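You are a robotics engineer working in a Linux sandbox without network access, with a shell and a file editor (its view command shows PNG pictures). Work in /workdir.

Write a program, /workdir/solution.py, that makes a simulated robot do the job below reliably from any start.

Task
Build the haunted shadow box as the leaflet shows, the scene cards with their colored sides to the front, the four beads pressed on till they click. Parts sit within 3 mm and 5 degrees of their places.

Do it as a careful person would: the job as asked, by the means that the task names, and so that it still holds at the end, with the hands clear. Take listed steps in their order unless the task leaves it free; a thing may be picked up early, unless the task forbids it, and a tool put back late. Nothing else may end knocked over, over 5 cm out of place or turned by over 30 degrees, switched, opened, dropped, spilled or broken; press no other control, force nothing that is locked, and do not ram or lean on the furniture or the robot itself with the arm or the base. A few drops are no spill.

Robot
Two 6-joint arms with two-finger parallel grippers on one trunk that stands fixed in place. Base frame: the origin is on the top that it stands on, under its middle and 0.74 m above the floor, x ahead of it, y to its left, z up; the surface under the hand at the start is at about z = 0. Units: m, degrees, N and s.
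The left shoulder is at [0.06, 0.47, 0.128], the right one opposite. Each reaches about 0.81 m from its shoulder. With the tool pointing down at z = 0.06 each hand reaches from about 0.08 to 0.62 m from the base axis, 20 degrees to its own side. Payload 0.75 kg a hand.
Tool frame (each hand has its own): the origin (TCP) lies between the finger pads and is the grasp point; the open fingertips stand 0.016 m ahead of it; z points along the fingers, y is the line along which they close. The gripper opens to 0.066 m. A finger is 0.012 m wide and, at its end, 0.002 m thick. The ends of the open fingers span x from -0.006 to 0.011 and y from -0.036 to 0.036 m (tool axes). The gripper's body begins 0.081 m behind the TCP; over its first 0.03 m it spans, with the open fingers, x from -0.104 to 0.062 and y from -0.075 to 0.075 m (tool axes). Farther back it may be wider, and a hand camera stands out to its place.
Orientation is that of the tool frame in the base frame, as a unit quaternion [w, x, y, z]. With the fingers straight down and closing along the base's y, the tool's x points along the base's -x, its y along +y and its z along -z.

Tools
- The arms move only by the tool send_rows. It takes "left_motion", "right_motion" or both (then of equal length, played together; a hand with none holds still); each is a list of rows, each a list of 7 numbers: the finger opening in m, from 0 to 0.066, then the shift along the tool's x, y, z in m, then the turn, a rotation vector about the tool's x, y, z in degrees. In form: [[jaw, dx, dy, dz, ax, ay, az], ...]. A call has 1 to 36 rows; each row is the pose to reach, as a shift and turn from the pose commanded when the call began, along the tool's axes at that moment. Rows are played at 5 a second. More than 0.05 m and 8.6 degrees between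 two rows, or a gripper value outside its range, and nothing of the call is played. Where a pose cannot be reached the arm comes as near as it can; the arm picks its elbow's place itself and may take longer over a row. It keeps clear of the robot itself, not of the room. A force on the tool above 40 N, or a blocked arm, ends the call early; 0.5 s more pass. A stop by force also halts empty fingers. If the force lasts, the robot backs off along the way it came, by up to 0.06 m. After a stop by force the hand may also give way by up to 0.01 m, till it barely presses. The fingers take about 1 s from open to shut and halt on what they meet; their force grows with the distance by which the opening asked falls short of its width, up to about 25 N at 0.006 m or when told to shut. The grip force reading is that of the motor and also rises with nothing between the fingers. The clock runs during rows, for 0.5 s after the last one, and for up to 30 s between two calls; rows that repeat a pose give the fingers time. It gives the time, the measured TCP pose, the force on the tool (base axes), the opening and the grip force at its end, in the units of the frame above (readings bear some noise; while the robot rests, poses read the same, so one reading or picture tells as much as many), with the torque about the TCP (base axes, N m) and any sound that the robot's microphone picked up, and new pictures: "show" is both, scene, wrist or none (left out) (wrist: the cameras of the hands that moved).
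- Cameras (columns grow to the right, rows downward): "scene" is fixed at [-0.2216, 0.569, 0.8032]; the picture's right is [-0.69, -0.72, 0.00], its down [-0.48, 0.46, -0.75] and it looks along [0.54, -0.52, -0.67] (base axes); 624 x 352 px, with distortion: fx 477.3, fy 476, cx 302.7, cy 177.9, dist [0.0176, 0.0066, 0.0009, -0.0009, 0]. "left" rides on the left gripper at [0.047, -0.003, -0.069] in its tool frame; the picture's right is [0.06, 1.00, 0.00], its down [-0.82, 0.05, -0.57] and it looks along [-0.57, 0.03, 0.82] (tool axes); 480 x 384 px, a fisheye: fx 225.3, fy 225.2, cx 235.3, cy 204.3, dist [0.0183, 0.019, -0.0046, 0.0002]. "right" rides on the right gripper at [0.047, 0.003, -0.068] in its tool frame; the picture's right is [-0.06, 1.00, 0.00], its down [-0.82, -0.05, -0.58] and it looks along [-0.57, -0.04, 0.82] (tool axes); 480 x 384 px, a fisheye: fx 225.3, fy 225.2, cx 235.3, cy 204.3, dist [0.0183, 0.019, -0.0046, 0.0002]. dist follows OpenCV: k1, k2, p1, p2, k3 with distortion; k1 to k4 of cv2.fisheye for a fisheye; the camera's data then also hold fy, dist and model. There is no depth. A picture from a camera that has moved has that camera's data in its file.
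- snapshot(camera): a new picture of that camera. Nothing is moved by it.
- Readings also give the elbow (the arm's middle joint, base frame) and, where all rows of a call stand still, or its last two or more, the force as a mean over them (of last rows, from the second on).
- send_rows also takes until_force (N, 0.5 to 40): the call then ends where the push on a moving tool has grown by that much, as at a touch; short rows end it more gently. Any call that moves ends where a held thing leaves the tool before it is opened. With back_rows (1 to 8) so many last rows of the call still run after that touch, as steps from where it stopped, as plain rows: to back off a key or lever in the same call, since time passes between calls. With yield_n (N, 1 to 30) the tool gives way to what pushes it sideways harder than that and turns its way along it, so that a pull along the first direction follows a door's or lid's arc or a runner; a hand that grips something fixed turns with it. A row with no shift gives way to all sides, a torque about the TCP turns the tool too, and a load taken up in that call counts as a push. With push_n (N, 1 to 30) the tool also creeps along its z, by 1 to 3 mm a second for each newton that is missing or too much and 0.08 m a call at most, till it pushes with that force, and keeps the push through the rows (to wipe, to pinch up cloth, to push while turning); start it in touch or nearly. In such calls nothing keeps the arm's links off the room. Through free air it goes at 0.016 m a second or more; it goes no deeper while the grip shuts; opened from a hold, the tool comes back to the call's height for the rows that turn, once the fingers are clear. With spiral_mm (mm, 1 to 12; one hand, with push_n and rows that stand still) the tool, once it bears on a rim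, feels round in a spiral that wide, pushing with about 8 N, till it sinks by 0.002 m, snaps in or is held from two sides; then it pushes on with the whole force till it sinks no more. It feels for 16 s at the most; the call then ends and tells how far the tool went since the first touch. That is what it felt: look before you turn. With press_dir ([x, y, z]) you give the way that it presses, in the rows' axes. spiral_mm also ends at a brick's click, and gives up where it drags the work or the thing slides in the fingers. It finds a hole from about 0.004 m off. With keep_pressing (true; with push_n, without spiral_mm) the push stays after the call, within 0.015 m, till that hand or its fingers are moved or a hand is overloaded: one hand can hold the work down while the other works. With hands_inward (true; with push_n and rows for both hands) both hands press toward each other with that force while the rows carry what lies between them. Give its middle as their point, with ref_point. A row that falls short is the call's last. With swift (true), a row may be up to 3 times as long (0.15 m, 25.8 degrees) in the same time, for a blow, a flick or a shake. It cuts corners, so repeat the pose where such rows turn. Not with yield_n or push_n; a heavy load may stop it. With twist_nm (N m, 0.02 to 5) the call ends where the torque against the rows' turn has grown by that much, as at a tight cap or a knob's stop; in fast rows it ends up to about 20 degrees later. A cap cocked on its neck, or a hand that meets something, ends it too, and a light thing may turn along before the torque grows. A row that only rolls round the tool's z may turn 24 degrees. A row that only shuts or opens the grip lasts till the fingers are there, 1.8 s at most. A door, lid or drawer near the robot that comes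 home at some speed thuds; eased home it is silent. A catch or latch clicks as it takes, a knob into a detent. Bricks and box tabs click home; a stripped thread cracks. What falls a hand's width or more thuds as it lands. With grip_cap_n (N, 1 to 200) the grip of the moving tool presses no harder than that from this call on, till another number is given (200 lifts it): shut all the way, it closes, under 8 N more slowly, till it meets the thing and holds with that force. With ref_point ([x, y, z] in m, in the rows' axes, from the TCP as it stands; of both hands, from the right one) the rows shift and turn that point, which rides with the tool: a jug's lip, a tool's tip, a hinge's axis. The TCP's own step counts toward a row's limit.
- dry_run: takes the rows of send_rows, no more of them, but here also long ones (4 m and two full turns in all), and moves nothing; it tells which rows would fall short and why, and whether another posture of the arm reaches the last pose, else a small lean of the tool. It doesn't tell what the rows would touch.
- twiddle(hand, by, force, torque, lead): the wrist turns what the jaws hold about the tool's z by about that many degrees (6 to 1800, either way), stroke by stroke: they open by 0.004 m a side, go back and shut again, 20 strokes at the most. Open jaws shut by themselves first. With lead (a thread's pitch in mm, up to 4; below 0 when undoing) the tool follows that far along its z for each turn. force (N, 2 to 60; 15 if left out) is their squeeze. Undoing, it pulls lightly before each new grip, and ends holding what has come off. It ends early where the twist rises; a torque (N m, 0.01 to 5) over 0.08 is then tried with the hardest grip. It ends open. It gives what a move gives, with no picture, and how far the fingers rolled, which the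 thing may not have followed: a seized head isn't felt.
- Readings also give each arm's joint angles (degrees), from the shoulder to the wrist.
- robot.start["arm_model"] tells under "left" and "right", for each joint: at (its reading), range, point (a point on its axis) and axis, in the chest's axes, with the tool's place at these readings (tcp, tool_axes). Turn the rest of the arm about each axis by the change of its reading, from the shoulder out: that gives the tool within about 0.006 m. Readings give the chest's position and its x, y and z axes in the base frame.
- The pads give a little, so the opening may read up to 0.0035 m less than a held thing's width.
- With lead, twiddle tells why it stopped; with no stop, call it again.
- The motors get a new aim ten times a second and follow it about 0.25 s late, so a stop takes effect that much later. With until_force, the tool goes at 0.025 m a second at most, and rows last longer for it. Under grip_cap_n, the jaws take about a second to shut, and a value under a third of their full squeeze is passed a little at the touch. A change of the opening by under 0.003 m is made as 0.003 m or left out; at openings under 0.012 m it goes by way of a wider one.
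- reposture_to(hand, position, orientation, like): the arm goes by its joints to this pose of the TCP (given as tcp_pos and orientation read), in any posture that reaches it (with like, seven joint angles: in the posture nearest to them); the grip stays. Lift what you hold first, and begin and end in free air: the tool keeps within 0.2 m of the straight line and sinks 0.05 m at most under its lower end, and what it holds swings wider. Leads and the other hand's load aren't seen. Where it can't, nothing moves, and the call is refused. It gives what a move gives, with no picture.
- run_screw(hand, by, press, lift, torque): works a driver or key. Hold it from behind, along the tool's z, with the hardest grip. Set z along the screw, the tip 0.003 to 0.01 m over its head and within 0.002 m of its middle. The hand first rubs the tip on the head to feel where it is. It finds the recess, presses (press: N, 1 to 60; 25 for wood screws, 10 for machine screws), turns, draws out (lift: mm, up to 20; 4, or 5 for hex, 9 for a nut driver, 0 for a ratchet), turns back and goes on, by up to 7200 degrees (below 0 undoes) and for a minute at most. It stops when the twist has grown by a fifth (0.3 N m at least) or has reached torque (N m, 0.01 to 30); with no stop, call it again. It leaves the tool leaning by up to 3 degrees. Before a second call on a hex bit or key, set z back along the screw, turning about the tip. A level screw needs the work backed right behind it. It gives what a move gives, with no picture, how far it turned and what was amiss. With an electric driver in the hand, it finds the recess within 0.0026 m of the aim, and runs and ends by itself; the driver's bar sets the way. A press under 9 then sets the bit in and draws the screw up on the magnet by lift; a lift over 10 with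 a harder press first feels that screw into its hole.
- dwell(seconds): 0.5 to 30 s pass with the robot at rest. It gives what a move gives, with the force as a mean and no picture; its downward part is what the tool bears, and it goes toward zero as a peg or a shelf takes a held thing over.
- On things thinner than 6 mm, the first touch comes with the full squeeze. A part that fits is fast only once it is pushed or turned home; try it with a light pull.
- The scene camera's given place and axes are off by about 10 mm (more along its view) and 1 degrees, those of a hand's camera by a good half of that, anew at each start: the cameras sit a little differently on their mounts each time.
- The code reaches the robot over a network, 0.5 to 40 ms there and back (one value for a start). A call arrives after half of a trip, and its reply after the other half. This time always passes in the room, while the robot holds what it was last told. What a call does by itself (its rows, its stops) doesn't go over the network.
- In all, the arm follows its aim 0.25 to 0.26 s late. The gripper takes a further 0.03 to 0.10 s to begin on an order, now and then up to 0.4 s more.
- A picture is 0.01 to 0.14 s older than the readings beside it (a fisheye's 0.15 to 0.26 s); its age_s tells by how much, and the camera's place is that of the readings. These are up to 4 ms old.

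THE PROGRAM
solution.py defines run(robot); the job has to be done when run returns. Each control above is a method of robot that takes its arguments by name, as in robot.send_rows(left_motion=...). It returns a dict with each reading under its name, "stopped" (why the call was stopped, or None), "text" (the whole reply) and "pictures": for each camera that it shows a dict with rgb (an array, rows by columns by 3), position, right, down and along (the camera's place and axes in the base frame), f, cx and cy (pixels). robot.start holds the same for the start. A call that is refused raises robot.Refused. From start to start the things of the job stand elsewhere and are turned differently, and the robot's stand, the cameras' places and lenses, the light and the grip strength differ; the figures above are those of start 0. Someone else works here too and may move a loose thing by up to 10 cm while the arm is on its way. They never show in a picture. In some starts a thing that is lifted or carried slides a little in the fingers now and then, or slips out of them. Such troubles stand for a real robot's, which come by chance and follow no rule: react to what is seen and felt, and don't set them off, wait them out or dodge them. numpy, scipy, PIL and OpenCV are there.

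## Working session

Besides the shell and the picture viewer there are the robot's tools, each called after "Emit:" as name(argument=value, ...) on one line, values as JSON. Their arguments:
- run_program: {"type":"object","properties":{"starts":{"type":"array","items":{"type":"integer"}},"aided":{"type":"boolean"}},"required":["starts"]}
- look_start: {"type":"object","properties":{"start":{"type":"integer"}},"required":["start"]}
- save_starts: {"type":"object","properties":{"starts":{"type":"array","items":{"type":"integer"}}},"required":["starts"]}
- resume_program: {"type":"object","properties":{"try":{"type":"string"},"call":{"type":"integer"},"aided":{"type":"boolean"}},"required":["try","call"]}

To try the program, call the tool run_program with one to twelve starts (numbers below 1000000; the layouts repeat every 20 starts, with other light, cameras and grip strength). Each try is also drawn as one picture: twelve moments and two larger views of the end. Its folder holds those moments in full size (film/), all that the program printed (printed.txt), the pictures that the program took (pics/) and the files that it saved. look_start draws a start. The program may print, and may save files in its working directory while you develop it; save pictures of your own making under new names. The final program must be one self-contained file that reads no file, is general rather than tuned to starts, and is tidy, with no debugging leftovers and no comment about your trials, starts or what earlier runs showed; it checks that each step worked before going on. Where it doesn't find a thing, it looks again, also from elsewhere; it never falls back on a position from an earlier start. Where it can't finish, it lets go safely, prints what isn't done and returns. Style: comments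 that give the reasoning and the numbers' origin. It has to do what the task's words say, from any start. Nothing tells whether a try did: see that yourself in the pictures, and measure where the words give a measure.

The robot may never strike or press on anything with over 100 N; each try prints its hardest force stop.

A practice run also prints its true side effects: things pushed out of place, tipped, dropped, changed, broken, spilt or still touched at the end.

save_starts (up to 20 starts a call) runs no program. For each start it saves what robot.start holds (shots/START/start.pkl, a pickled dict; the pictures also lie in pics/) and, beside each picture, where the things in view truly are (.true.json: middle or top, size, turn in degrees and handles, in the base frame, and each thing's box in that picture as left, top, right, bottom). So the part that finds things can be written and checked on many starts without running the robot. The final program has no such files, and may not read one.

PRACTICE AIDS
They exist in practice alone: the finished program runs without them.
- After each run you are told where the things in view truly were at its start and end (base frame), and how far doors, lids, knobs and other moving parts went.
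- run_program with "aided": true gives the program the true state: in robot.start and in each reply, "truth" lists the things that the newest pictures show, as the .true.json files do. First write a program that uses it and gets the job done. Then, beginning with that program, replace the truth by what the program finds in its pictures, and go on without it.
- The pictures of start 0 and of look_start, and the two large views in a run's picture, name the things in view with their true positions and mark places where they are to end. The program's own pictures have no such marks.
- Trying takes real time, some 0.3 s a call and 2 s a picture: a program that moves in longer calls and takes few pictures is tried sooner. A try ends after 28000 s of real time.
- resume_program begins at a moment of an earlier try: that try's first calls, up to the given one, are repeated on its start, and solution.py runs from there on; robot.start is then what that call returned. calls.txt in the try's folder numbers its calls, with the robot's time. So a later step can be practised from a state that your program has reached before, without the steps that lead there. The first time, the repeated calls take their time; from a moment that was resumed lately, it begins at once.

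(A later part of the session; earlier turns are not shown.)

```bash
cd /workdir; cat dev/h_job.py
```

```text
from g_plan import *

# How far a part may have slid in the fingers (tool axes): a little, or a lot.
SLIDES = [variances([5, 0.3, 5, 1.5, 7, 1.5]), variances([9, 0.3, 9, 2, 35, 2])]


class Job:
    def __init__(self, robot):
        self.world = World(robot)
        self.plan = Planner(self.world)
        self.eyes, self.watch = [], None

    # ---- Moving about

    def travel(self, arm, goal, jaw=None, wary=False):
        """Go to joint readings by a free route. A wary arm looks whether the base still stands where it stood
        before it dips below the pins near it."""
        if jaw is not None:
            arm.jaw = jaw
        if arm.adrift:
            arm.anchor_command()
        path = self.plan.route(arm, goal)
        if path is None and self.plan.route(arm, goal, partner=False) is not None:
            self.park(arm.other)
            path = self.plan.route(arm, goal)
        if path is None:
            raise Setback(f"there is no free route for the {arm.name} arm")
        arm.nudge, path = np.eye(4), np.vstack([arm.q, path])
        if wary:
            zone, hand = Hulls(box((-205, -200, 0), (205, 200, PIN_TOP + 5))).moved(self.world.base.local), arm.load()
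            entry = next((k for k, q in enumerate(path) if arm.body(q, hand).gap(zone) < 0), 0)
            if entry > 2:
                self.go_along(arm, np.vstack([arm.q, self.plan.rows(arm, path[:entry])]))
                self.look([arm], self.world.base)
                path = np.vstack([arm.q, self.plan.rows(arm, path[entry - 1:])])
        self.go_along(arm, path)

    @staticmethod
    def go_along(arm, path):
        try:
            arm.follow(path[1:])
        except Setback:
            reached = np.abs(path - arm.q).max(1).argmin()
            arm.retreat = [arm.true_pose(q) for q in path[max(reached - 3, 0):max(reached, 1)][::-1]]
            raise

    def park(self, arm):
        goal = np.array([-20 * arm.side, -14, 95, 0, 90, np.clip(arm.q[5], -90, 90)])
        if np.abs(goal - arm.q)[:5].max() > 5:
            self.travel(arm, goal)

    def make_room(self, arm, qs, hand):
        """Park the other arm if it is in the way of these postures."""
        other = arm.other.body(arm.other.q, arm.other.load())
        if min(arm.body(q, hand).gap(other) for q in qs) < SAFE_GAP:
            self.park(arm.other)

    @staticmethod
    def withdraw(arm):
        poses, arm.retreat = arm.retreat, []
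        if poses:
            arm.move(*poses, step=9, free=False)

    # ---- Looking

    def survey(self):
        """Find the three boards. The different turns of the hands bring out the arms' flaws."""
        w, seen = self.world, []
        for arm in w.arms:
            arm.anchor_command()
            arm.find_camera()
        for arm, place, heading, lean, boards in (
                (w.left, (340, 230, 270), 0, 10, [w.rack]), (w.right, (330, -300, 260), 0, 5, [w.tray]),
                (w.right, (330, -300, 190), 60, 0, [w.tray]), (w.right, (320, -120, 230), 70, 10, [w.base]),
                (w.left, (320, 200, 220), -80, 0, [w.rack]), (w.left, (320, 30, 240), -40, 25, [w.base]),
                (w.left, (250, 130, 210), -120, 0, [w.base, w.rack]), (w.right, (250, -200, 200), -40, 0, [w.base, w.tray])):
            outward = turn(lean * unit(np.cross(place - arm.shoulder, Z)))
            goal = arm.solve(arm.leaning(pose(place, outward @ turn(heading * Z) @ DOWN)))
            self.make_room(arm, [goal], arm.hand_hulls(OPEN))
            self.travel(arm, goal, OPEN)
            views = w.views(arm)
            seen += [board for board in boards if w.look(views, board)]
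        for board in w.boards:
            if board not in seen:
                self.find_board(board)
        w.room = Hulls.join([room_hulls(), leaflet_hulls(min(w.rack.local[0, 3] + 155, w.tray.local[0, 3] + 170))])

    def overlook(self, point, eyes):
        """A free hand's view of a place from high up, from another side than before."""
        free = [arm for arm in self.world.arms if not arm.held]
        for arm in sorted(free, key=lambda a: norm(a.shoulder - point)):
            points = point + np.array([(x, y, 0) for x in (-60, 0, 60) for y in (-60, 0, 60)])
            self.park(arm.other)
            goal = self.plan.vantage(arm, points, ranges=(320,), elevations=(55, 70, 85), taken=eyes)
            if goal is not None:
                self.travel(arm, goal, OPEN)
                eyes.append(arm.camera.world()[:3, 3])
                return self.world.views(arm)
        return []

    def find_board(self, board):
        eyes, middle = [], board.local[:3, 3] + DECK * Z
        for aside in (0 * X, 0 * X, 70 * Y, -70 * Y, -70 * X):
            views = self.overlook(middle + aside, eyes)
            fit = views and self.world.look(views, board)
            if fit and fit.support()[1] > 100:
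                return
        raise Setback(f"the {board.name} cannot be found")

    def look(self, viewers, board=None, part=None, wider=()):
        """Look at a board and a part. If the board has moved, the plans that rest on it are off."""
        before = board and board.local
        fit = self.world.look(self.world.views(*viewers), board, part, wider)
        if fit is None:
            self.recover()
            self.find_board(board)
        if fit is None or board and norm(twist_of(inverse(before) @ board.local) * [1, 1, 1, 2, 2, 2]) > 7:
            raise Setback(f"the {board.name} has moved")
        return fit

    def shown(self, fit, part):
        return fit.support(part)[0] > 0.5 and colour_match(fit.views, part, self.world.scene) > 0.2

    def find(self, part):
        """Search for a part from above, first round where it was last, and make sure of it from near by."""
        w, eyes, last = self.world, [], apply(part.world(), part.shape.at.mean(0)) * [1, 1, 0] + BOARD * Z
        for aside in (0 * X, 0 * X, -130 * X, 150 * Y, -150 * Y, 0 * X):
            views = self.overlook(last + aside, eyes)
            if views and w.look(views) and w.search(views, part, last + aside, 140):
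                part.lost, arm = False, views[0].arm
                goal = self.plan.vantage(arm, apply(part.world(), part.shape.at[::len(part.shape.at) // 20]), taken=eyes[-1:])
                if goal is not None:
                    self.travel(arm, goal)
                if self.shown(self.look([arm], None, part, [4 * part.doubt]), part):
                    return
                part.lost = True
        raise Setback(f"the {part.name} cannot be found")

    def check_hold(self, arm, viewers, board):
        """See how the part sits in the fingers. True if it has slid."""
        part, before = arm.held, arm.pinch.local
        part.doubt = part.doubt + variances(IN_HAND / 3)
        fit = self.look(viewers, board, part, SLIDES)
        if arm.opening < EMPTY or not self.shown(fit, part):
            raise Setback(f"the {part.name} is not seen in the fingers")
        part.doubt = fit.covariance[-6:, -6:]
        return norm(twist_of(inverse(before) @ arm.pinch.local)) > 4

    # ---- Taking parts

    def close_on(self, arm, part, grip):
        """From in front of a part, go in and shut the fingers on it."""
        tool = part.world() @ grip.tool
        arm.retreat = [arm.here()]
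        arm.move(back(tool, 25), step=12, jaw=grip.jaw, rest=2)
        arm.settle(back(tool, 25), PAD, within=1.0)
        arm.move(tool, step=7)
        arm.settle(tool, PAD, within=0.9, tries=3)
        arm.set_jaw(0)
        print("grip", part.name, arm.opening, grip.width, arm.reply[arm.name + "_gripper_force"])
        # The pads give, so the opening reads up to 2 mm less than the part's width.
        if not -3 < arm.opening - grip.width < 1.5 or arm.opening < EMPTY:
            arm.set_jaw(grip.jaw)
            raise Setback(f"the fingers missed the {part.name}")
        # The fingers centre the part and turn it square to their pads.
        slide = twist_of(inverse(pose(PAD)) @ inverse(arm.here()) @ tool @ pose(PAD)) * [1, 0, 1, 0.5, 1, 0]
        arm.pinch.local = pose(PAD) @ twist(slide)
        part.parent, part.local, part.doubt = arm.pinch, inverse(grip.tool @ pose(PAD)), variances(IN_HAND)
        arm.held, arm.grip, arm.retreat = part, grip, []

    def stand_off(self, arm, tool):
        """Joint readings in front of a grip from which the open hand sees the part."""
        obstacles, hand = self.plan.obstacles(), arm.hand_hulls(OPEN)
        for distance in (60, 75, 90, 110):
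            q = quick_joints(arm, back(tool, distance), 0)
            if q is not None and arm.body(q, hand).gap(obstacles) > 12:
                return q
        return arm.solve(back(tool, 60))

    def pick(self, part):
        _, arm, grip, _ = self.plan.first_grip(part)
        if grip is None:
            raise Setback(f"there is no way to take the {part.name}")
        tool = part.world() @ grip.tool
        goal = self.stand_off(arm, tool)
        self.make_room(arm, [goal, arm.solve(tool)], arm.hand_hulls(OPEN))
        self.travel(arm, goal, OPEN)
        before = part.local
        if not self.shown(self.look([arm], part.parent, part, [9 * part.doubt]), part):
            part.local, part.lost = before, True
            raise Setback(f"the {part.name} is not where it was")
        way = self.plan.way_out(part)
        self.close_on(arm, part, grip)
        arm.move(way[1] @ inverse(way[0]) @ arm.here(), step=5, free=False)

    def hand_over(self, giver, at, grip):
        taker, part = giver.other, giver.held
        goal = giver.solve(at @ giver.grasp())
        self.make_room(giver, [goal], giver.load())
        self.travel(giver, goal)
        self.travel(taker, taker.solve(back(part.world() @ grip.tool, 70)), OPEN)
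        if self.check_hold(giver, [taker, giver], None):
            raise Setback(f"the {part.name} has slid in the fingers")
        self.close_on(taker, part, grip)
        giver.held, giver.retreat = None, [back(giver.here(), 50)]
        giver.set_jaw(min(giver.grip.jaw + 6, OPEN))
        self.withdraw(giver)

    # ---- Seating parts

    def offset(self, part, angle=0):
        """Where the part's tip is from where it belongs, and how the part is turned, in the seat's axes."""
        seat = self.world.base.world() @ part.seat @ pose(part.tip, turn(angle * Z))
        return twist_of(inverse(seat) @ part.world() @ pose(part.tip))

    def misfit(self, part):
        """How far the part is off its seat sideways and upward, and how far it is turned."""
        offset = min((self.offset(part, angle) for angle in part.turns), key=lambda o: abs(o[5]))
        return norm(offset[:2]), offset[2], norm(offset[3:5 if len(part.turns) > 1 else 6])

    def aim(self, arm, angle, shift, tilt=(0, 0, 0)):
        """The tool's pose that puts the held part's tip at a shift from where it belongs."""
        part = arm.held
        seat = self.world.base.world() @ part.seat @ pose(rotation=turn(angle * Z))
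        return seat @ pose(part.tip + shift, turn(tilt)) @ pose(-part.tip) @ arm.grasp()

    def bring(self, arm):
        """Carry the held part to just over its seat, with the other hand's camera watching."""
        w, part, watcher = self.world, arm.held, arm.other
        _, angle, gate = self.plan.seating(arm, part, arm.grasp(), arm.grip.jaw)
        way = lambda k: self.plan.way_in(part, angle, gate)[k] @ arm.grasp()
        qs = [arm.solve(way(k)) for k in range(3)] + [arm.solve(back(way(2), 45))]
        bodies = [arm.body(q, arm.load()) for q in qs]
        saved, arm.tool.local = arm.here(), way(1)
        low = part.shape.at[part.shape.at[:, 2] < part.tip[2] + 14]
        low = apply(part.world(), part.tip + (low - part.tip) * 1.1 - 3 * Z)[::max(1, len(low) // 30)]
        goal = self.plan.vantage(watcher, low, bodies, taken=self.eyes)
        arm.tool.local = saved
        self.make_room(arm, qs, arm.load())
        self.travel(arm, qs[0], wary=True)
        viewers = [arm]
        if goal is not None:
            self.travel(watcher, goal, OPEN, wary=True)
            viewers = [watcher, arm]
            self.eyes.append(watcher.camera.world()[:3, 3])
        if self.check_hold(arm, viewers, w.base):
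            self.eyes = self.eyes[:-1]
            raise Setback(f"the {part.name} has slid in the fingers")
        arm.settle(way(0), apply(inverse(arm.grasp()), part.tip), within=1.2, tries=3)
        arm.retreat = [way(1), way(0)]
        arm.move(way(1), step=5)
        return angle, viewers

    def tap_in(self, arm, angle, viewers):
        """Lower the part past its rim. The arm scatters by about as much as a tenon has play, and a part that
        bears on the rim doesn't slide, so it is lifted and tried anew, on a spiral of places."""
        part = arm.held
        for k in range(12):
            if k % 4 == 0 and (k or part.play < 1):
                arm.move(self.aim(arm, angle, (part.depth + 5) * Z), step=3, free=False)
                self.check_hold(arm, viewers, self.world.base)
            aside = 0.4 * np.sqrt(k) * turn(137.5 * k * Z) @ Y
            aim = lambda sunk, tilt=(0, 0, 0): self.aim(arm, angle, aside + (part.depth - sunk) * Z, tilt)
            sunk = lambda: part.depth - self.offset(part, angle)[2]
            arm.move(aim(-3), step=3, free=False)
            arm.settle(aim(-3), apply(inverse(arm.grasp()), part.tip), within=0.6 * part.play, tries=3)
            print("hover", self.offset(part, angle))
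            arm.move(aim(4.5), step=2, free=False)
            print("probe", self.offset(part, angle))
            if 1 < sunk() < 3.2:
                # It has caught where the taper ends; rocking frees it.
                arm.move(aim(4.5, (1.5, 1, 0.7)), aim(5, (-1.5, -1, -0.7)), aim(5.5), step=3, free=False)
                print("rocked", self.offset(part, angle))
            if sunk() >= 3.2:
                return
        raise Setback(f"the {part.name} does not go in")

    def seat(self, arm):
        w, part = self.world, arm.held
        angle, viewers = self.bring(arm)
        snaps = arm.snaps
        self.tap_in(arm, angle, viewers)
        # A part that catches turns in the fingers unfelt, so a long way down is begun with a look.
        for height in [part.depth - 10] * (part.depth - part.drop > 30) + [part.drop - 1] * 2:
            arm.move(self.aim(arm, angle, height * Z), step=5, free=False)
            self.check_hold(arm, viewers, w.base)
            aside, high, turned = self.misfit(part)
            print("seen", self.offset(part, angle))
            if aside > 2 + part.play or high > part.depth - 3.5 or turned > 5:
                raise Setback(f"the {part.name} has caught on the way in")
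            if high < part.drop + 2.5:
                break
        arm.relax()
        arm.retreat = [back(arm.here(), 45)]
        arm.set_jaw(arm.grip.jaw)
        arm.held, part.parent, part.local, part.clicked = None, w.base, part.seat @ pose(rotation=turn(angle * Z)), arm.snaps > snaps
        self.withdraw(arm)
        self.check_seat(part, viewers)

    def check_seat(self, part, viewers):
        """Look at a part that has been let go, from elsewhere if these hands see too little of it."""
        part.doubt, eyes = variances([0.7, 0.7, 1.5, 1, 1, 1]), []
        wider = [variances([2, 2, 3 + part.drop / 2, 3, 3, 2])]
        for _ in range(3):
            before = part.local
            fit = self.look(viewers, self.world.base, part, wider)
            print("end", self.offset(part), fit.support(part), colour_match(fit.views, part, self.world.scene))
            if self.shown(fit, part) and fit.support(part)[1] >= 12:
                self.watch = viewers[-1]
                return
            part.local, arm = before, viewers[0]
            eyes.append(arm.camera.world()[:3, 3])
            goal = self.plan.vantage(arm, apply(part.world(), part.shape.at[part.shape.at[:, 2] > 10][::3]),
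                                     [arm.other.body(arm.other.q, arm.other.load())], taken=eyes)
            if goal is not None:
                self.travel(arm, goal, OPEN)
        part.lost = True
        raise Setback(f"the {part.name} is not in its place")

    def push_home(self, part):
        """Push on a part with the shut fingertips: a bead, harder each time, until it clicks."""
        arm, tool, point = self.plan.pusher(part, self.watch)
        over = lambda height: pose(height * Z) @ part.world() @ tool
        goal = arm.solve(over(25))
        self.make_room(arm, [goal], arm.hand_hulls(OPEN))
        self.travel(arm, goal, 0)
        arm.retreat, snaps = [over(25)], arm.snaps
        arm.move(over(5), step=7)
        arm.settle(over(5), point, within=0.8, tries=3)
        home = over(-self.misfit(part)[1])
        arm.move(home, step=3, free=False)
        for force in (16, 23, 30) if isinstance(part, Bead) else (6,):
            arm.press(home, point, -force * Z)
            print("press", force, twist_of(inverse(home @ pose(point)) @ arm.here() @ pose(point)), arm.reply[arm.name + "_ft_force"])
            part.clicked = arm.snaps > snaps
            if part.clicked:
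                break
        self.withdraw(arm)
        part.local = part.seat.copy()
        if not part.clicked:
            arm.set_jaw(OPEN)
            self.check_seat(part, [arm])

    # ---- The job

    def recover(self):
        """After a setback: notice a part that has left the fingers, and get the hands into free air."""
        for arm in self.world.arms:
            if arm.held:
                arm.set_jaw(0)
                if arm.opening < EMPTY:
                    part, arm.held = arm.held, None
                    part.hang(None)
                    part.local[2, 3], part.lost = 0, True
            self.withdraw(arm)

    def advance(self, part):
        """Do the next thing that a part needs. False if it needs nothing more."""
        arm = next((arm for arm in self.world.arms if arm.held is part), None)
        aside, high, turned = self.misfit(part)
        entered = part.parent is self.world.base and aside < 2.5 and turned < 4.5 and high < part.depth - 3
        if part.lost:
            self.find(part)
        elif arm:
            change = self.plan.next_hand(arm)
            self.hand_over(arm, *change) if change else self.seat(arm)
        elif not entered or high > 2.3 and part.crown is None:
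            self.pick(part)
        elif high > 2.3 and not isinstance(part, Bead) or isinstance(part, Bead) and not part.clicked:
            self.push_home(part)
        else:
            part.local = part.seat.copy()
            return False
        return True

    def install(self, part):
        self.eyes, troubled = [], False
        for _ in range(16):
            try:
                if troubled:
                    self.recover()
                troubled = False
                if not self.advance(part):
                    return
            except Setback as setback:
                print(f"{part.name}: {setback}")
                troubled = True
        raise Setback(f"the {part.name} could not be fitted")
```

```bash
cd /workdir; for d in runs/018_start*; do echo "== $d snaps: $(grep -c -i 'snap\|click' $d/dbg.txt)"; grep -v "^  \[\|^      \|^grip\|^hover\|^probe\|^seen\|^end\|^press\|^checkpoint\|^=====\|^rocked" $d/dbg.txt | cut -c1-160 | grep -v -i "snap" | head -24; done
```

```text
== runs/018_start10 snaps: 4
candle: the base has moved
[511] send_rows: stopped in row 5 (right hand): the held thing left the tool; the commanded pose is now the measured one | right joints allow a turn about the t
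ghost: the right arm stopped in row 5 (right hand): the held thing left the tool; the commanded pose is now the measured one
ghost: the ghost cannot be found
ghost: there is no way to take the ghost
ghost: there is no way to take the ghost
ghost: there is no way to take the ghost
ghost: there is no way to take the ghost
ghost: there is no way to take the ghost
ghost: there is no way to take the ghost
ghost: there is no way to take the ghost
ghost: there is no way to take the ghost
ghost: there is no way to take the ghost
ghost: there is no way to take the ghost
ghost: there is no way to take the ghost
ghost: there is no way to take the ghost
Traceback (most recent call last):
  File "solution.py", line 7, in run
    try: job(robot)
  File "solution.py", line 17, in job
    J.install(part)
    ~~~~~~~~~^^^^^^
  File "/workdir/dev/h_job.py", line 388, in install
    raise Setback(f"the {part.name} could not be fitted")
== runs/018_start11 snaps: 4
bead: the fingers missed the bead
bead: the bead is not where it was
calls 570 pics 178 time 885.6 cpu 68.368564246
== runs/018_start12 snaps: 4
blue card: the blue card has slid in the fingers
ghost: the ghost has slid in the fingers
ghost: the ghost does not go in
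ghost: the ghost does not go in
ghost: the ghost has slid in the fingers
ghost: the ghost is not seen in the fingers
ghost: the ghost does not go in
calls 778 pics 208 time 1173.2 cpu 75.710281897
== runs/018_start13 snaps: 4
calls 634 pics 179 time 997.9 cpu 69.441865581
== runs/018_start14 snaps: 4
candle: the candle is not where it was
bead: the bead has caught on the way in
bead: the bead has slid in the fingers
cat: the cat has caught on the way in
cat: the cat has slid in the fingers
calls 645 pics 190 time 979.3 cpu 73.015372936
== runs/018_start15 snaps: 4
candle: the base has moved
candle: the base has moved
roof: the roof has slid in the fingers
calls 562 pics 177 time 882.5 cpu 68.097523193
== runs/018_start16 snaps: 4
blue card: the blue card has slid in the fingers
pumpkin: the pumpkin has slid in the fingers
calls 617 pics 187 time 971.5 cpu 72.517148315
== runs/018_start17 snaps: 4
candle: the candle is not where it was
bead: the bead has slid in the fingers
bead: the bead has caught on the way in
calls 618 pics 181 time 955.4 cpu 72.060856683
== runs/018_start18 snaps: 4
calls 584 pics 176 time 924.6 cpu 62.374877486
== runs/018_start2 snaps: 4
calls 552 pics 170 time 856.1 cpu 65.119293898
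== runs/018_start7 snaps: 4
wall: the wall has slid in the fingers
wall: the wall has slid in the fingers
green card: the green card has slid in the fingers
bead: the bead has slid in the fingers
bead: the bead has slid in the fingers
calls 593 pics 181 time 929.3 cpu 70.836479538
== runs/018_start8 snaps: 4
roof: the roof is not where it was
calls 617 pics 179 time 943.5 cpu 68.183303808
```

```bash
cd /workdir; cat dev/f_world.py dev/e_arm.py
```

```text
from scipy.linalg import block_diag
from e_arm import *

PLANAR = [0, 1, 5]
# What the arm's model leaves unexplained from one picture to the next.
POSE_NOISE = np.array([0.25, 0.25, 0.25, 0.08, 0.08, 0.08])
# How far a part may be from where it is thought to be: in its place, and in the fingers (tool axes).
IN_PLACE = np.array([1.0, 1.0, 0.2, 0.5, 1.0, 0.7])
IN_HAND = np.array([1.2, 0.25, 1.2, 1.2, 2.0, 0.7])


def planar(p):
    return pose(p[:3, 3] * [1, 1, 0], turn(np.degrees(np.arctan2(p[1, 0] - p[0, 1], p[0, 0] + p[1, 1])) * Z))


class Grip:
    """A way to hold a part: the pads meet at a point, along an axis that is turned about z from y; the
    fingers lean about that axis. tool is the tool's pose in the part's frame."""

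    def __init__(self, point, heading, lean, width, cost=0.0, slack=14):
        rotation = turn(heading * Z) @ turn(-lean * Y) @ DOWN
        self.tool = pose(point - rotation @ PAD, rotation)
        self.width, self.jaw, self.cost = width, min(width + slack, OPEN), cost + (((lean + 90) % 180 - 90) / 40) ** 2


def grips(points, headings, leans, width, cost=lambda point: 0.0, **more):
    return [Grip(np.array(point, float), heading, lean, width, cost(point), **more)
            for point in points for heading in headings for lean in leans]


def spread_in_world(node, spread):
    """A covariance in a node's own axes, from spreads along and about the world's axes."""
    axes = np.kron(np.eye(2), node.world()[:3, :3])
    return axes.T @ variances(spread) @ axes


class Part(Node):
    """seat is the part's place in the base's frame. It goes in from depth above that, its tip first, with
    play to each side, and is let go when it is drop short of it. The way there leads through a gate.
    turns are those about z that leave it alike, rests the ways that it can lie, and the crown is where a
    fingertip can push it down."""

    turns, tip, gates, drop, play, crown, spare_grips = (0,), np.zeros(3), (22 * Z,), 0, 0.7, None, []
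    rests = (90 * Y, -90 * Y)

    def __init__(self, name, shape, board, place, seat, seat_turn=0):
        super().__init__(name, pose(place), board, shape)
        self.seat = pose(seat, turn(seat_turn * Z))
        self.doubt, self.lost, self.clicked = variances(IN_PLACE), False, False


class Candle(Part):
    depth, drop, play, turns, gates, rests = TENON, 5, 1, range(0, 360, 10), (12 * Z,), (0 * X, 90 * X)
    grips = grips([(0, 0, 20)], range(0, 360, 20), (-30, -24, -18, -12, -6, 0, 6, 12, 18, 24, 30), 36, slack=10)


class Wall(Part):
    # It comes in sideways between its posts, which leave 5 mm at each end.
    depth, tip, gates, crown = TENON, -TENON * Z, (-30 * Y + 6 * Z, 30 * Y + 6 * Z), np.array([0, 3, WALL_HEIGHT])
    rests = (90 * X, -90 * X)
    grips = grips([(x, 0, 88) for x in (-30, -10, 10, 30)], (0, 180), range(-60, 61, 15), 14, lambda p: (p[0] / 40) ** 2)


class Card(Part):
    # The fingers stay above the card behind; the grooves guide the last few millimetres.
    depth, drop, play, crown = WALL_HEIGHT, 11, 2, CARD_HEIGHT * Z
    grips = grips([(0, y, 97) for y in range(-45, 46, 15)], (-90, 90), range(-50, 51, 10), 3, lambda p: (p[1] / 45) ** 2, slack=11)


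class Roof(Part):
    depth, play, crown, rests = PIN_TOP - POST_TOP, 1.5, np.array([0, -21, 26]), (0 * X,)
    grips = grips([(0, y, 15) for y in (-10, 0)], (-90, 90), range(-45, 46, 9), 20, lambda p: (p[1] / 15) ** 2)


class Bead(Part):
    # Until it is pressed on, it rests 1.2 mm high.
    depth, drop, play, turns, crown = PIN_TOP - POST_TOP - 4, 2, 1, range(0, 360, 20), 18 * Z
    rests = (0 * X, 90 * X, 180 * X)
    grips = grips([(0, 0, 10)], turns, (-50, -40, -28, -15, 0, 15, 28, 40, 50), 15.6)


class Figure(Part):
    depth, tip = TENON, -TENON * Z

    def __init__(self, name, *more):
        super().__init__(name, figure_shape(name), *more)
        outline = np.array(FIGURES[name][1])
        wide, height = outline[np.argmax(outline[:, 0] * (outline[:, 1] > 12))]
        self.grips = grips([(0, 0, 14)], (-90, 90), range(-45, 46, 15), 4)
        if name == "cat":
            wide, height = 9.6, 30
        # Under the roof's edge there is no room for a finger behind a figure: those are held by their edges.
        self.grips += grips([(0, 0, height)], (0, 180), range(-56, 57, 8), 2 * wide, lambda p: 2, slack=10)
        self.spare_grips = grips([(0, 0, -7)], (-90, 90), range(120, 241, 20), 4)


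class World:
    """Where everything is. One Kalman filter holds the flaws of both arms and the places of the three
    boards, since each picture ties one to the other; the parts hang on the boards or the hands."""

    def __init__(self, robot):
        self.left, self.right = self.arms = Arm(robot, "left"), Arm(robot, "right")
        self.left.other, self.right.other = self.right, self.left
        self.room = Hulls.join([room_hulls(), leaflet_hulls(470)])
        self.base = Node("base", pose((335, -40, 0)), None, base_shape())
        self.rack = Node("rack", pose((350, 230, 0)), None, board_shape(125, 125))
        self.tray = Node("tray", pose((340, -315, 0)), None, board_shape(125, 130))
        self.boards = [self.base, self.rack, self.tray]
        self.doubt = variances(np.r_[FLAW_SPREAD, FLAW_SPREAD, [35, 30, 9] * 3])
        rack, tray, top = self.rack, self.tray, BOARD
        self.candles = [Candle("candle", candle_shape(), tray, (x, -102, top), (79, y, DECK - TENON)) for x, y in ((25, 32), (93, -32))]
        self.walls = [Wall("wall", wall_shape(), rack, (x, 100, top), (0, y, DECK), angle)
                      for x, y, angle in ((-62, -80, 180), (62, 80, 0))]
        self.cards = [Card(colour + " card", card_shape(colour), rack, (x, -35, 5), (40 - 20 * k, 0, DECK))
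                      for k, (colour, x) in enumerate(zip(CARD_COLOURS, (-46, 0, 92, -92, 46)))]
        self.roof = Roof("roof", roof_shape(), tray, (51, 34, top), (0, 0, POST_TOP))
        self.beads = [Bead("bead", bead_shape(), tray, (-98, 90 - 60 * k, top), (x, y, POST_TOP + 4)) for k, (x, y) in enumerate(POSTS)]
        self.figures = [Figure(name, tray, (-46.5, y, top), seat) for name, y, seat in (
            ("pumpkin", 99, (-85, 0, DECK)), ("ghost", -27, (-85, 52, DECK)), ("cat", 36, (-85, -52, DECK)),
            ("bat", -95, (0, 0, POST_TOP + 26)))]
        self.parts = self.candles + self.walls + self.cards + [self.roof] + self.beads + self.figures

    def on(self, board):
        return [board] + [part for part in self.parts if part.parent is board and not part.lost]

    @property
    def scene(self):
        hands = [node for arm in self.arms for node in (arm.tool, *arm.fingers)]
        return self.boards + [part for part in self.parts if not part.lost] + hands

    def slots(self, thing):
        """Where an arm's flaws or a board's place lie in the filter."""
        n = len(FLAW_MEAN)
        if thing in self.arms:
            return np.arange(n) + n * self.arms.index(thing)
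        return np.arange(3) + 2 * n + 3 * self.boards.index(thing)

    def unsettle(self, board, shift, angle):
        i = self.slots(board)
        self.doubt[i, i] += np.array([shift, shift, angle]) ** 2

    def views(self, *arms):
        views = [arm.mask_fingers(arm.view()) for arm in arms]
        for view, arm in zip(views, arms):
            view.arm = arm
        return views

    def prepare(self, views, targets, loose=None, doubt=np.zeros((0, 0))):
        """A fit of the hands, the boards and perhaps a loose node, which may be off with the covariance doubt."""
        effects = np.zeros((6 * 5, len(self.doubt)))
        for k, arm in enumerate(self.arms):
            effects[6 * k:6 * k + 6, self.slots(arm)] = arm.flaw_effects()
            arm.nudge, arm.tool.local = np.eye(4), arm.true_pose(arm.q)
        for k, board in enumerate(self.boards):
            effects[12 + 6 * k + np.array(PLANAR), self.slots(board)] = 1
        shared = effects @ self.doubt @ effects.T + variances(np.r_[POSE_NOISE, POSE_NOISE, np.zeros(18)])
        free = [arm.tool for arm in self.arms] + self.boards + ([loose] if loose else [])
        fit = Fit(views, targets, free, block_diag(shared, doubt), self.scene)
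        fit.effects, fit.shared = effects, shared
        return fit

    def commit(self, fit):
        """Pass what the fit has found on to the filter."""
        gain = self.doubt @ fit.effects.T @ np.linalg.inv(fit.shared)
        change = gain @ fit.drift()[:30]
        self.doubt -= gain @ (fit.shared - fit.covariance[:30, :30]) @ gain.T
        # A large step is true only to first order.
        self.doubt = (self.doubt + self.doubt.T) / 2 + np.diag((0.04 * change) ** 2 * (np.arange(len(change)) < 2 * len(FLAW_MEAN)))
        for arm in self.arms:
            arm.flaws = arm.flaws + change[self.slots(arm)]
            arm.nudge = inverse(arm.true_pose(arm.q)) @ arm.tool.local
        for board in self.boards:
            board.local = planar(board.local)

    def seek_board(self, views, board, targets):
        """Fit a board, with what stands on it, to the views, searching as widely as the filter is unsure."""
        fit, view = self.prepare(views, targets), views[0]
        tool = view.arm.tool
        # The board's seeming error, in its own axes, is its own less the hand's.
        relative = inverse(board.local) @ tool.local
        seeming, i, k = np.zeros((6, 30)), 6 * fit.free.index(tool), 6 * fit.free.index(board)
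        seeming[:, k:k + 6] = np.eye(6)
        seeming[:, i:i + 6] = -np.array([twist_of(relative @ twist(step) @ inverse(relative)) for step in 0.01 * np.eye(6)]).T / 0.01
        doubt = seeming @ fit.shared @ seeming.T
        size = np.sqrt(np.trace(doubt[:3, :3]))
        if size < 1.5:
            return fit.run()
        own_share, results = (fit.shared @ seeming.T @ np.linalg.inv(doubt))[k:k + 6], []
        for found in candidates([view], targets, board, doubt, self.scene, count=8000 if size > 20 else 1500, keep=5):
            board.local = planar(board.local @ twist(own_share @ twist_of(inverse(board.local) @ found)))
            tool.local = board.local @ inverse(found) @ tool.local
            results.append((fit.run().merit(), fit.state()))
            fit.restore(fit.prior)
        fit.restore(max(results, key=lambda r: r[0])[1])
        return fit.run((2, 1.5))

    def find_board(self, views, board, targets):
        """The fit, if the views show the board where it was, or nudged, or moved; else None."""
        saved = self.doubt.copy()
        for shift, angle, needed in ((0, 0, 0), (4, 2, 50), (50, 12, 100)):
            self.unsettle(board, shift, angle)
            fit = self.seek_board(views, board, targets)
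            # One of the things on it may have been taken away.
            share, count = max(fit.support(board, *(t for t in targets if t is not gone)) for gone in targets)
            if share > 0.62 and count > max(needed, 25) or count <= 25 and not needed:
                return fit
            fit.restore(fit.prior)
        self.doubt = saved

    def refind(self, views, part, node, doubt, wider):
        """Search round where a part is thought to be, and move the node that it hangs on (or itself) if the
        views bear out another pose clearly better. True then."""
        before = node.local

        def refine(local, covariance):
            node.local = local
            fit = Fit(views, [part], [node], covariance, self.scene).run()
            return fit.merit(), fit.support()[0], node.local

        best = stay = refine(before, doubt)
        for covariance in wider:
            node.local = before
            found = candidates(views, [part], node, covariance, self.scene, count=2500, keep=4)
            best = max([best] + [refine(local, covariance / 16 + doubt) for local in found], key=lambda r: r[0])
            if best[1] > 0.6:
                break
        moved = best[0] > 1.25 * stay[0] + 2 and best[1] > 0.55
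        node.local = best[2] if moved else before
        return moved

    def look(self, views, board=None, part=None, wider=()):
        """Bring the filter up to date with what the views show of a board (without one: of all, where they are
        thought to be) and of a part. Returns the fit, or None if the board isn't where the views could show it."""
        targets = [node for b in ([board] if board else self.boards) for node in self.on(b) if node is not part]
        fit = self.find_board(views, board, targets) if board else self.prepare(views, targets).run()
        if fit and part:
            node = part.parent if any(arm.held is part for arm in self.arms) else part
            moved, state = self.refind(views, part, node, part.doubt, wider), fit.state()
            fit.restore(fit.prior)
            fit = self.prepare(views, targets + [part], node, part.doubt + (wider[0] / 16 if moved else 0))
            fit.restore(state)
            fit.run()
        if fit:
            self.commit(fit)
        return fit

    def under(self, places, part):
        """The height of what a part at these places (x, y) would lie on, and which board that is on."""
        heights, boards = np.zeros(len(places)), np.full(len(places), None)
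        for node in self.boards + [self.roof]:
            if node is not part and node in self.scene and node.chain()[-1] in self.boards:
                world, half = node.world(), node.shape.hulls.corners[0].max(0)
                over = (np.abs((places - world[:2, 3]) @ world[:2, :2]) < half[:2]).all(1)
                heights[over], boards[over] = world[2, 3] + half[2], node.chain()[-1]
        return heights, boards

    def search(self, views, part, middle, reach):
        """Try a lost part in each way that it can rest, all over a patch of the table and the boards. If the
        views bear one out, the part is put there. True then."""
        for view in views:
            view.maps = {}
            for other in self.parts:
                corners = apply(other.world(), other.shape.hulls.corners)
                if not other.lost and other.shape.paint[0] == part.shape.paint[0] and apply(inverse(view.camera.world()), corners)[..., 2].min() > 10:
                    for hull in corners:
                        view.cover(hull, 1)
        corners, saved = part.shape.hulls.corners.reshape(-1, 3), (part.parent, part.local)
        large = np.ptp(corners, axis=0).max() > 100
        steps = np.arange(-reach, reach, 6 if large else 3)
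        places = np.array(np.meshgrid(steps, steps)).reshape(2, -1).T
        places = middle[:2] + places[np.linalg.norm(places, axis=1) < reach]
        places = np.c_[places, self.under(places, part)[0]]
        centre, part.parent, trials = places.mean(0), None, []
        for rest in part.rests:
            for yaw in [0] if len(part.turns) > 1 and abs(turn(rest)[2, 2]) > 0.9 else range(0, 360, 8 if large else 15):
                rotation = turn(yaw * Z) @ turn(rest)
                turned = corners @ rotation.T
                foot = np.r_[turned.mean(0)[:2], turned[:, 2].min()]
< truncated lines 279-320 >
... the shift and turn of the tool, of three joints' give under load, and of two links' lengths.
FLAW_MEAN = np.array([0, 0, 0, 0, 0, 0, -3.5, 0, -1.5, 0, 0, 0, 0.2, 0, -0.5, 0, -0.2, 0, 0.1, -0.6, 1, 0, 0])
FLAW_SPREAD = np.array([1.5, 1, 1, 3, 2.5, 3.5, 2.5, 2.5, 2, 0.3, 0.4, 0.05, 0.4, 0.4, 0.6, 0.2, 0.2, 0.2, 0.6, 1, 3, 1.5, 1.5])

# How far each joint rests from its command: a constant, sag per load, and friction, plain and per load.
LAG_MEAN = np.array([(0, 0, -0.2, 0), (0, 1.35, -0.05, -0.87), (0.05, 1.5, -0.18, -0.62), (0, 3, -0.08, 0), (0, 3, -0.12, 0), (0, 0, -0.33, 0)])
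LAG_SPREAD = np.array([(0.03, 0, 0.05, 0), (0.2, 0.4, 0.1, 0.2), (0.15, 0.4, 0.08, 0.1), (0.05, 2, 0.05, 0), (0.1, 2, 0.05, 0),
                       (0.08, 0, 0.08, 0)])

# Degrees that each joint gives per N m, from pressing the fingers on the table.
GIVE = np.array([0.2, 0.2, 0.2, 1.1, 1.1, 1.1])


class Setback(Exception):
    """A step didn't go as planned. The job takes stock and goes on from how things are."""


def links(shoulder, q, stretch=(0, 0)):
    """The tool's pose, and the load that the arm's weight puts on each joint (in about 10 N m)."""
    r0 = turn(q[0] * Z)
    r1 = r0 @ turn(q[1] * Y)
    r2 = r1 @ turn(q[2] * Y)
    r3 = r2 @ turn(q[3] * Z)
    r5 = r3 @ turn(q[4] * Y) @ turn(q[5] * Z)
    upper, fore, hand = r1 @ UPPER_ARM * (1 + stretch[0] / 306), r2[:, 2] * (FOREARM + stretch[1]), r5[:, 2] * HAND
    moments = np.array([0 * hand, 2.2 * upper + 1.3 * fore + hand / 2, 1.3 * fore + hand / 2, hand / 2, hand / 2, 0 * hand])
    axes = np.array([Z, r0[:, 1], r0[:, 1], r2[:, 2], r3[:, 1], Z])
    return pose(shoulder + upper + fore + hand, r5), (axes[:, 1] * moments[:, 0] - axes[:, 0] * moments[:, 1]) / 1000


def joints(shoulder, tool):
    """Joint angles for a tool pose, with the elbow up."""
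    wrist = tool[:3, 3] - HAND * tool[:3, 2] - shoulder
    upper, bend = norm(UPPER_ARM), np.arctan2(UPPER_ARM[0], UPPER_ARM[2])
    elbow = np.arccos(np.clip((wrist @ wrist - upper ** 2 - FOREARM ** 2) / (2 * upper * FOREARM), -1, 1))
    lean = np.arctan2(norm(wrist[:2]), wrist[2]) - np.arctan2(FOREARM * np.sin(elbow), upper + FOREARM * np.cos(elbow))
    q = np.degrees([np.arctan2(wrist[1], wrist[0]), lean - bend, elbow + bend])
    r = (turn(q[0] * Z) @ turn((q[1] + q[2]) * Y)).T @ tool[:3, :3]
    return np.r_[q, np.degrees([np.arctan2(r[1, 2], r[0, 2]), np.arccos(np.clip(r[2, 2], -1, 1)), np.arctan2(r[2, 1], -r[2, 0])])]


def within_limits(q, margin=0):
    return (q > JOINT_LOW + margin).all() and (q < JOINT_HIGH - margin).all()


class Arm:
    """An arm with its hand and camera. Poses given to it are true ones: it makes up for the flaws that the
    pictures have shown, and for the joints' sag and friction, which it learns as it moves."""

    def __init__(self, robot, name):
        self.robot, self.name = robot, name
        self.side = 1 if name == "left" else -1
        self.shoulder = np.array([60, 470 * self.side, 128.0])
        self.flaws, self.nudge = FLAW_MEAN.copy(), np.eye(4)
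        self.lag, self.lag_doubt = LAG_MEAN.copy(), np.array([np.diag(s ** 2) for s in LAG_SPREAD])
        self.tool = Node("palm", np.eye(4), None, palm_shape())
        self.fingers = [Node("finger", np.eye(4), self.tool, finger_shape(side)) for side in (-1, 1)]
        self.camera = Node("camera", np.eye(4), self.tool)
        self.pinch = Node("pinch", pose(PAD), self.tool)
        self.command, self.adrift, self.jaw, self.held, self.other = None, True, OPEN, None, None
        self.snaps, self.retreat = 0, []
        self.read(robot.start)

    def true_pose(self, q, flaws=None):
        f = self.flaws if flaws is None else flaws
        load = links(self.shoulder, q)[1]
        tool = links(np.zeros(3), q + f[:6] + load * f[[18, 18, 19, 20, 20, 20]], f[21:23])[0]
        return pose(self.shoulder) @ twist(f[6:12]) @ tool @ twist(f[12:18])

    def flaw_effects(self):
        back = inverse(self.true_pose(self.q))
        return np.array([twist_of(back @ self.true_pose(self.q, self.flaws + step)) / 0.01
                         for step in 0.01 * np.eye(len(self.flaws))]).T

    def solve(self, target, rounds=4):
        """The joint readings at which the tool truly is at the target."""
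        target = target @ inverse(self.nudge)
        guess = target
        for _ in range(rounds):
            guess = guess @ inverse(self.true_pose(joints(self.shoulder, guess))) @ target
        return joints(self.shoulder, guess)

    def reaches(self, target, margin=0):
        return within_limits(self.solve(target), margin)

    def leaning(self, target):
        """The target, with the fingers leaning away from the shoulder as far as it takes to reach it."""
        axis = unit(np.cross(target[:3, 3] - self.shoulder, Z))
        for angle in range(0, 70, 3):
            leant = pose(target[:3, 3], turn(axis * angle) @ target[:3, :3])
            if self.reaches(leant, 5):
                return leant
        return target

    def read(self, reply):
        self.reply = reply
        w, x, y, z = reply[self.name + "_orientation"]
        read = pose(1000 * np.array(reply[self.name + "_tcp_pos"]), Rotation.from_quat([x, y, z, w]).as_matrix())
        # The joint angles are given to 0.1 degrees and pin the tool's turn better than its quaternion does.
        angles = np.array(reply[self.name + "_joint angles"])[[0, 1, 3, 4, 5, 6]] * np.array([-self.side, 1, 1] * 2)[[0, 1, 2, 3, 4, 0]]
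        read = read @ pose(rotation=turn(0.5 * turn_of(inverse(read) @ links(self.shoulder, angles)[0])))
        self.q = joints(self.shoulder, read)
        self.opening = 1000 * reply[self.name + "_opening"]
        self.tool.local = self.true_pose(self.q) @ self.nudge
        for finger, side in zip(self.fingers, (-1, 1)):
            finger.local = pose(side * self.opening / 2 * Y)

    def here(self):
        return self.tool.local.copy()

    def lag_terms(self, q, way):
        load = links(self.shoulder, q)[1]
        return np.array([np.ones(6), load, way, way * np.abs(load)]).T

    def learn_lag(self, terms, lag, noise):
        for j in np.flatnonzero(np.abs(terms[:, 2]) == 1):
            doubt = self.lag_doubt[j]
            doubt[0, 0] += 0.015 ** 2
            gain = doubt @ terms[j] / (terms[j] @ doubt @ terms[j] + noise ** 2)
            self.lag[j] += gain * np.clip(lag[j] - self.lag[j] @ terms[j], -0.5, 0.5)
            doubt -= np.outer(gain, terms[j] @ doubt)

    def call(self, control, **arguments):
        """A stop makes the pose that each arm has reached its new command."""
        reply = getattr(self.robot, control)(**arguments)
        self.snaps += sum(line.startswith("heard") and "snap" in line for line in reply["text"].splitlines())
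        for arm in (self, self.other):
            arm.read(reply)
            if reply["stopped"]:
                arm.command, arm.adrift = links(arm.shoulder, arm.q)[0], True
        if reply["stopped"]:
            raise Setback(f"the {self.name} arm {reply['stopped']}")

    def anchor_command(self):
        """Rows count from the commanded pose, which no reading tells; only reposture_to sets it outright."""
        q = self.q - (self.lag * self.lag_terms(self.q, np.zeros(6))).sum(1)
        self.command, self.adrift = links(self.shoulder, q)[0], False
        self.call("reposture_to", hand=self.name, position=(self.command[:3, 3] / 1000).tolist(),
                  orientation=np.roll(Rotation.from_matrix(self.command[:3, :3]).as_quat(), 1).tolist(),
                  like=list(self.reply[self.name + "_joint angles"]))

    def send(self, commands):
        """Play commanded poses, in as many rows and calls as it takes."""
        poses = [self.command]
        for command in commands:
            step = twist_of(inverse(poses[-1]) @ command)
            parts = int(max(norm(step[:3]) / 48, norm(step[3:]) / 8.3)) + 1
            poses += [poses[-1] @ twist(step * k / parts) for k in range(1, parts + 1)]
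        for first in range(1, len(poses), 36):
            batch = poses[first:first + 36]
            rows = [[self.jaw / 1000, *(twist_of(inverse(self.command) @ p) / [1000, 1000, 1000, 1, 1, 1]).tolist()] for p in batch]
            self.command = batch[-1]
            self.call("send_rows", **{self.name + "_motion": rows})

    def hand_hulls(self, jaw, part=None, grasp=None):
        """The hand's bodies in the tool's frame, with a part held by a grasp (the tool in the part's frame)."""
        hulls = [finger.shape.hulls.moved(pose(side * jaw / 2 * Y)) for finger, side in zip(self.fingers, (-1, 1))]
        return Hulls.join(hulls + [self.tool.shape.hulls] + ([part.shape.hulls.moved(inverse(grasp))] if part else []))

    def grasp(self):
        return inverse(self.pinch.local @ self.held.local)

    def load(self):
        if self.held:
            return self.hand_hulls(self.opening, self.held, self.grasp())
        return self.hand_hulls(max(self.opening, self.jaw))

    def body(self, q, hand):
        """The bodies of the hand with what it carries and, last, of the forearm and the elbow, at these joint readings."""
        tool = self.true_pose(q)
        forearm = pose(tool[:3, 3] - HAND * tool[:3, 2], turn(q[0] * Z) @ turn((q[1] + q[2]) * Y))
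        upper_arm = pose(self.shoulder, turn(q[0] * Z) @ turn(q[1] * Y))
        return Hulls.join([hand.moved(tool), FOREARM_HULL.moved(forearm), ELBOW_HULL.moved(upper_arm)])

    def levers(self, q, point):
        """How a point that rides with the tool shifts, and how the tool turns, per degree of each joint."""
        poses = [self.true_pose(q + step) @ pose(point) for step in np.vstack([np.zeros(6), 0.01 * np.eye(6)])]
        return np.array([np.r_[p[:3, 3] - poses[0][:3, 3], turn_of(p @ inverse(poses[0]))] for p in poses[1:]]).T / 0.01

    def follow(self, path, rest=1, free=True):
        """Go along joint readings, a row each. Each joint's command leads it by the joint's friction."""
        commands, start, last = [self.command], self.q, self.q
        for q in path:
            terms = self.lag_terms(q, np.clip((q - last) / 0.02, -1, 1))
            aim, last = q - (self.lag * terms).sum(1), q
            commands.append(links(self.shoulder, aim)[0])
        self.send(commands[1:] + commands[-1:] * rest)
        if free and not self.adrift:
            self.learn_lag(terms * (np.abs(last - start) > 0.15)[:, None], self.q - aim, 0.25)

    def line(self, target, step, start=None):
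        """Joint readings along a straight line, eased at both ends. The tool rolls whichever way round
        keeps its joint off the stop."""
        start = self.here() if start is None else start
        change = inverse(start) @ target
        axis = np.cross(Z, change[:3, 2])
        swing = unit(axis) * np.degrees(np.arctan2(norm(axis), change[2, 2]))
        roll = turn_of(turn(-swing) @ change[:3, :3])[2]
        for roll in (roll, roll - np.sign(roll) * 360):
            length = max(norm(change[:3, 3]) / step, np.hypot(norm(swing), roll) / min(6.5, step / 3))
            if length > 2.5:
                speed = np.r_[0.4, np.ones(int(np.ceil(length - 0.8))), 0.4]
            else:
                speed = np.ones(max(1, int(np.ceil(length))))
            path = np.array([self.solve(start @ pose(t * change[:3, 3], turn(t * swing) @ turn(t * roll * Z)))
                             for t in np.cumsum(speed) / speed.sum()])
            if np.abs(np.diff(np.r_[self.solve(start)[5], path[:, 5]])).max() < 90 and within_limits(path[-1], -1.5):
                return list(path)
        raise Setback(f"the {self.name} arm cannot reach {np.round(target[:3, 3])}")

    def move(self, *targets, step=32, jaw=None, rest=1, free=True):
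        """Straight lines through the targets, at step mm a row."""
        if jaw is not None:
            self.jaw = jaw
        if norm((targets[-1] - self.here())[:3, 3]) > 100:
            self.nudge = np.eye(4)
        path, start = [], self.true_pose(self.q) @ self.nudge
        for target in targets:
            path, start = path + self.line(target, step, start), target
        self.follow(path, rest, free)

    def settle(self, target, point, within=0.5, tries=5):
        """Correct the pose until a point that rides with the tool is that near, seen from above, to where the
        target puts it. The big joints stick and jump, so the wrist makes up the last 2.5 mm."""
        for _ in range(tries):
            miss = np.r_[apply(target, point) - apply(self.here(), point), turn_of(target @ inverse(self.here()))]
            if norm(miss[:2]) > 2.5 or abs(miss[2]) > 2.5 or norm(miss[3:]) > 1.5:
                self.move(target, step=8)
            elif norm(miss[:2]) > within or abs(miss[5]) > 0.8 * within + 0.1:
                levers = self.levers(self.q, point)[[0, 1, 5], 3:]
                self.follow([self.q + np.r_[0, 0, 0, np.linalg.solve(levers.T @ levers + 0.02 * np.eye(3), levers.T @ miss[[0, 1, 5]])]])
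            else:
                break

    def press(self, target, point, force):
        """Go to the target and lean on it with a force at a point that rides with the tool. The joints are
        springs: each is told to go past by what it gives under its share of the force."""
        q = self.solve(target)
        torque = force @ np.degrees(self.levers(q, point)[:3]) / 1000
        self.follow(np.linspace(self.q, q + GIVE * torque, 5)[1:], rest=2, free=False)

    def relax(self):
        """Stay here and take the strain off the joints."""
        self.follow([self.q], free=False)

    def set_jaw(self, jaw):
        self.jaw = jaw
        self.send([self.command] * 2)

    def view(self, picture=None):
        picture = picture or self.robot.snapshot(camera=self.name)["pictures"][self.name]
        view = View(picture, self.camera)
        view.own = {self.tool, *self.fingers}
        return view

    def mask_fingers(self, view):
        for finger, side in zip(self.fingers, (-1, 1)):
            view.cover(apply(finger.world(), FINGER * [1, side, 1]), 2)
        return view

    def find_camera(self):
        """The camera sits some millimetres off its stated place; the fingers in its picture tell where."""
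        picture = self.robot.start["pictures"][self.name]
        axes = np.array([picture["right"], picture["down"], picture["along"]], float).T
        stated = pose(1000 * np.array(picture["position"]), Rotation.from_matrix(axes).as_matrix())
        self.camera.local = inverse(links(self.shoulder, self.q)[0]) @ stated
        covariance, view = variances([6, 6, 6, 0.5, 0.5, 0.5]), self.view(picture)
        fit = Fit([view], self.fingers, [self.camera], covariance, [])
        self.camera.local = candidates([view], self.fingers, self.camera, covariance, [])[0]
        fit.run()
        for jaw in (36, 16):
            self.set_jaw(jaw)
            fit = Fit([self.view()], self.fingers, [self.camera], fit.covariance, []).run((3, 2, 1.5))
        self.jaw = OPEN
```

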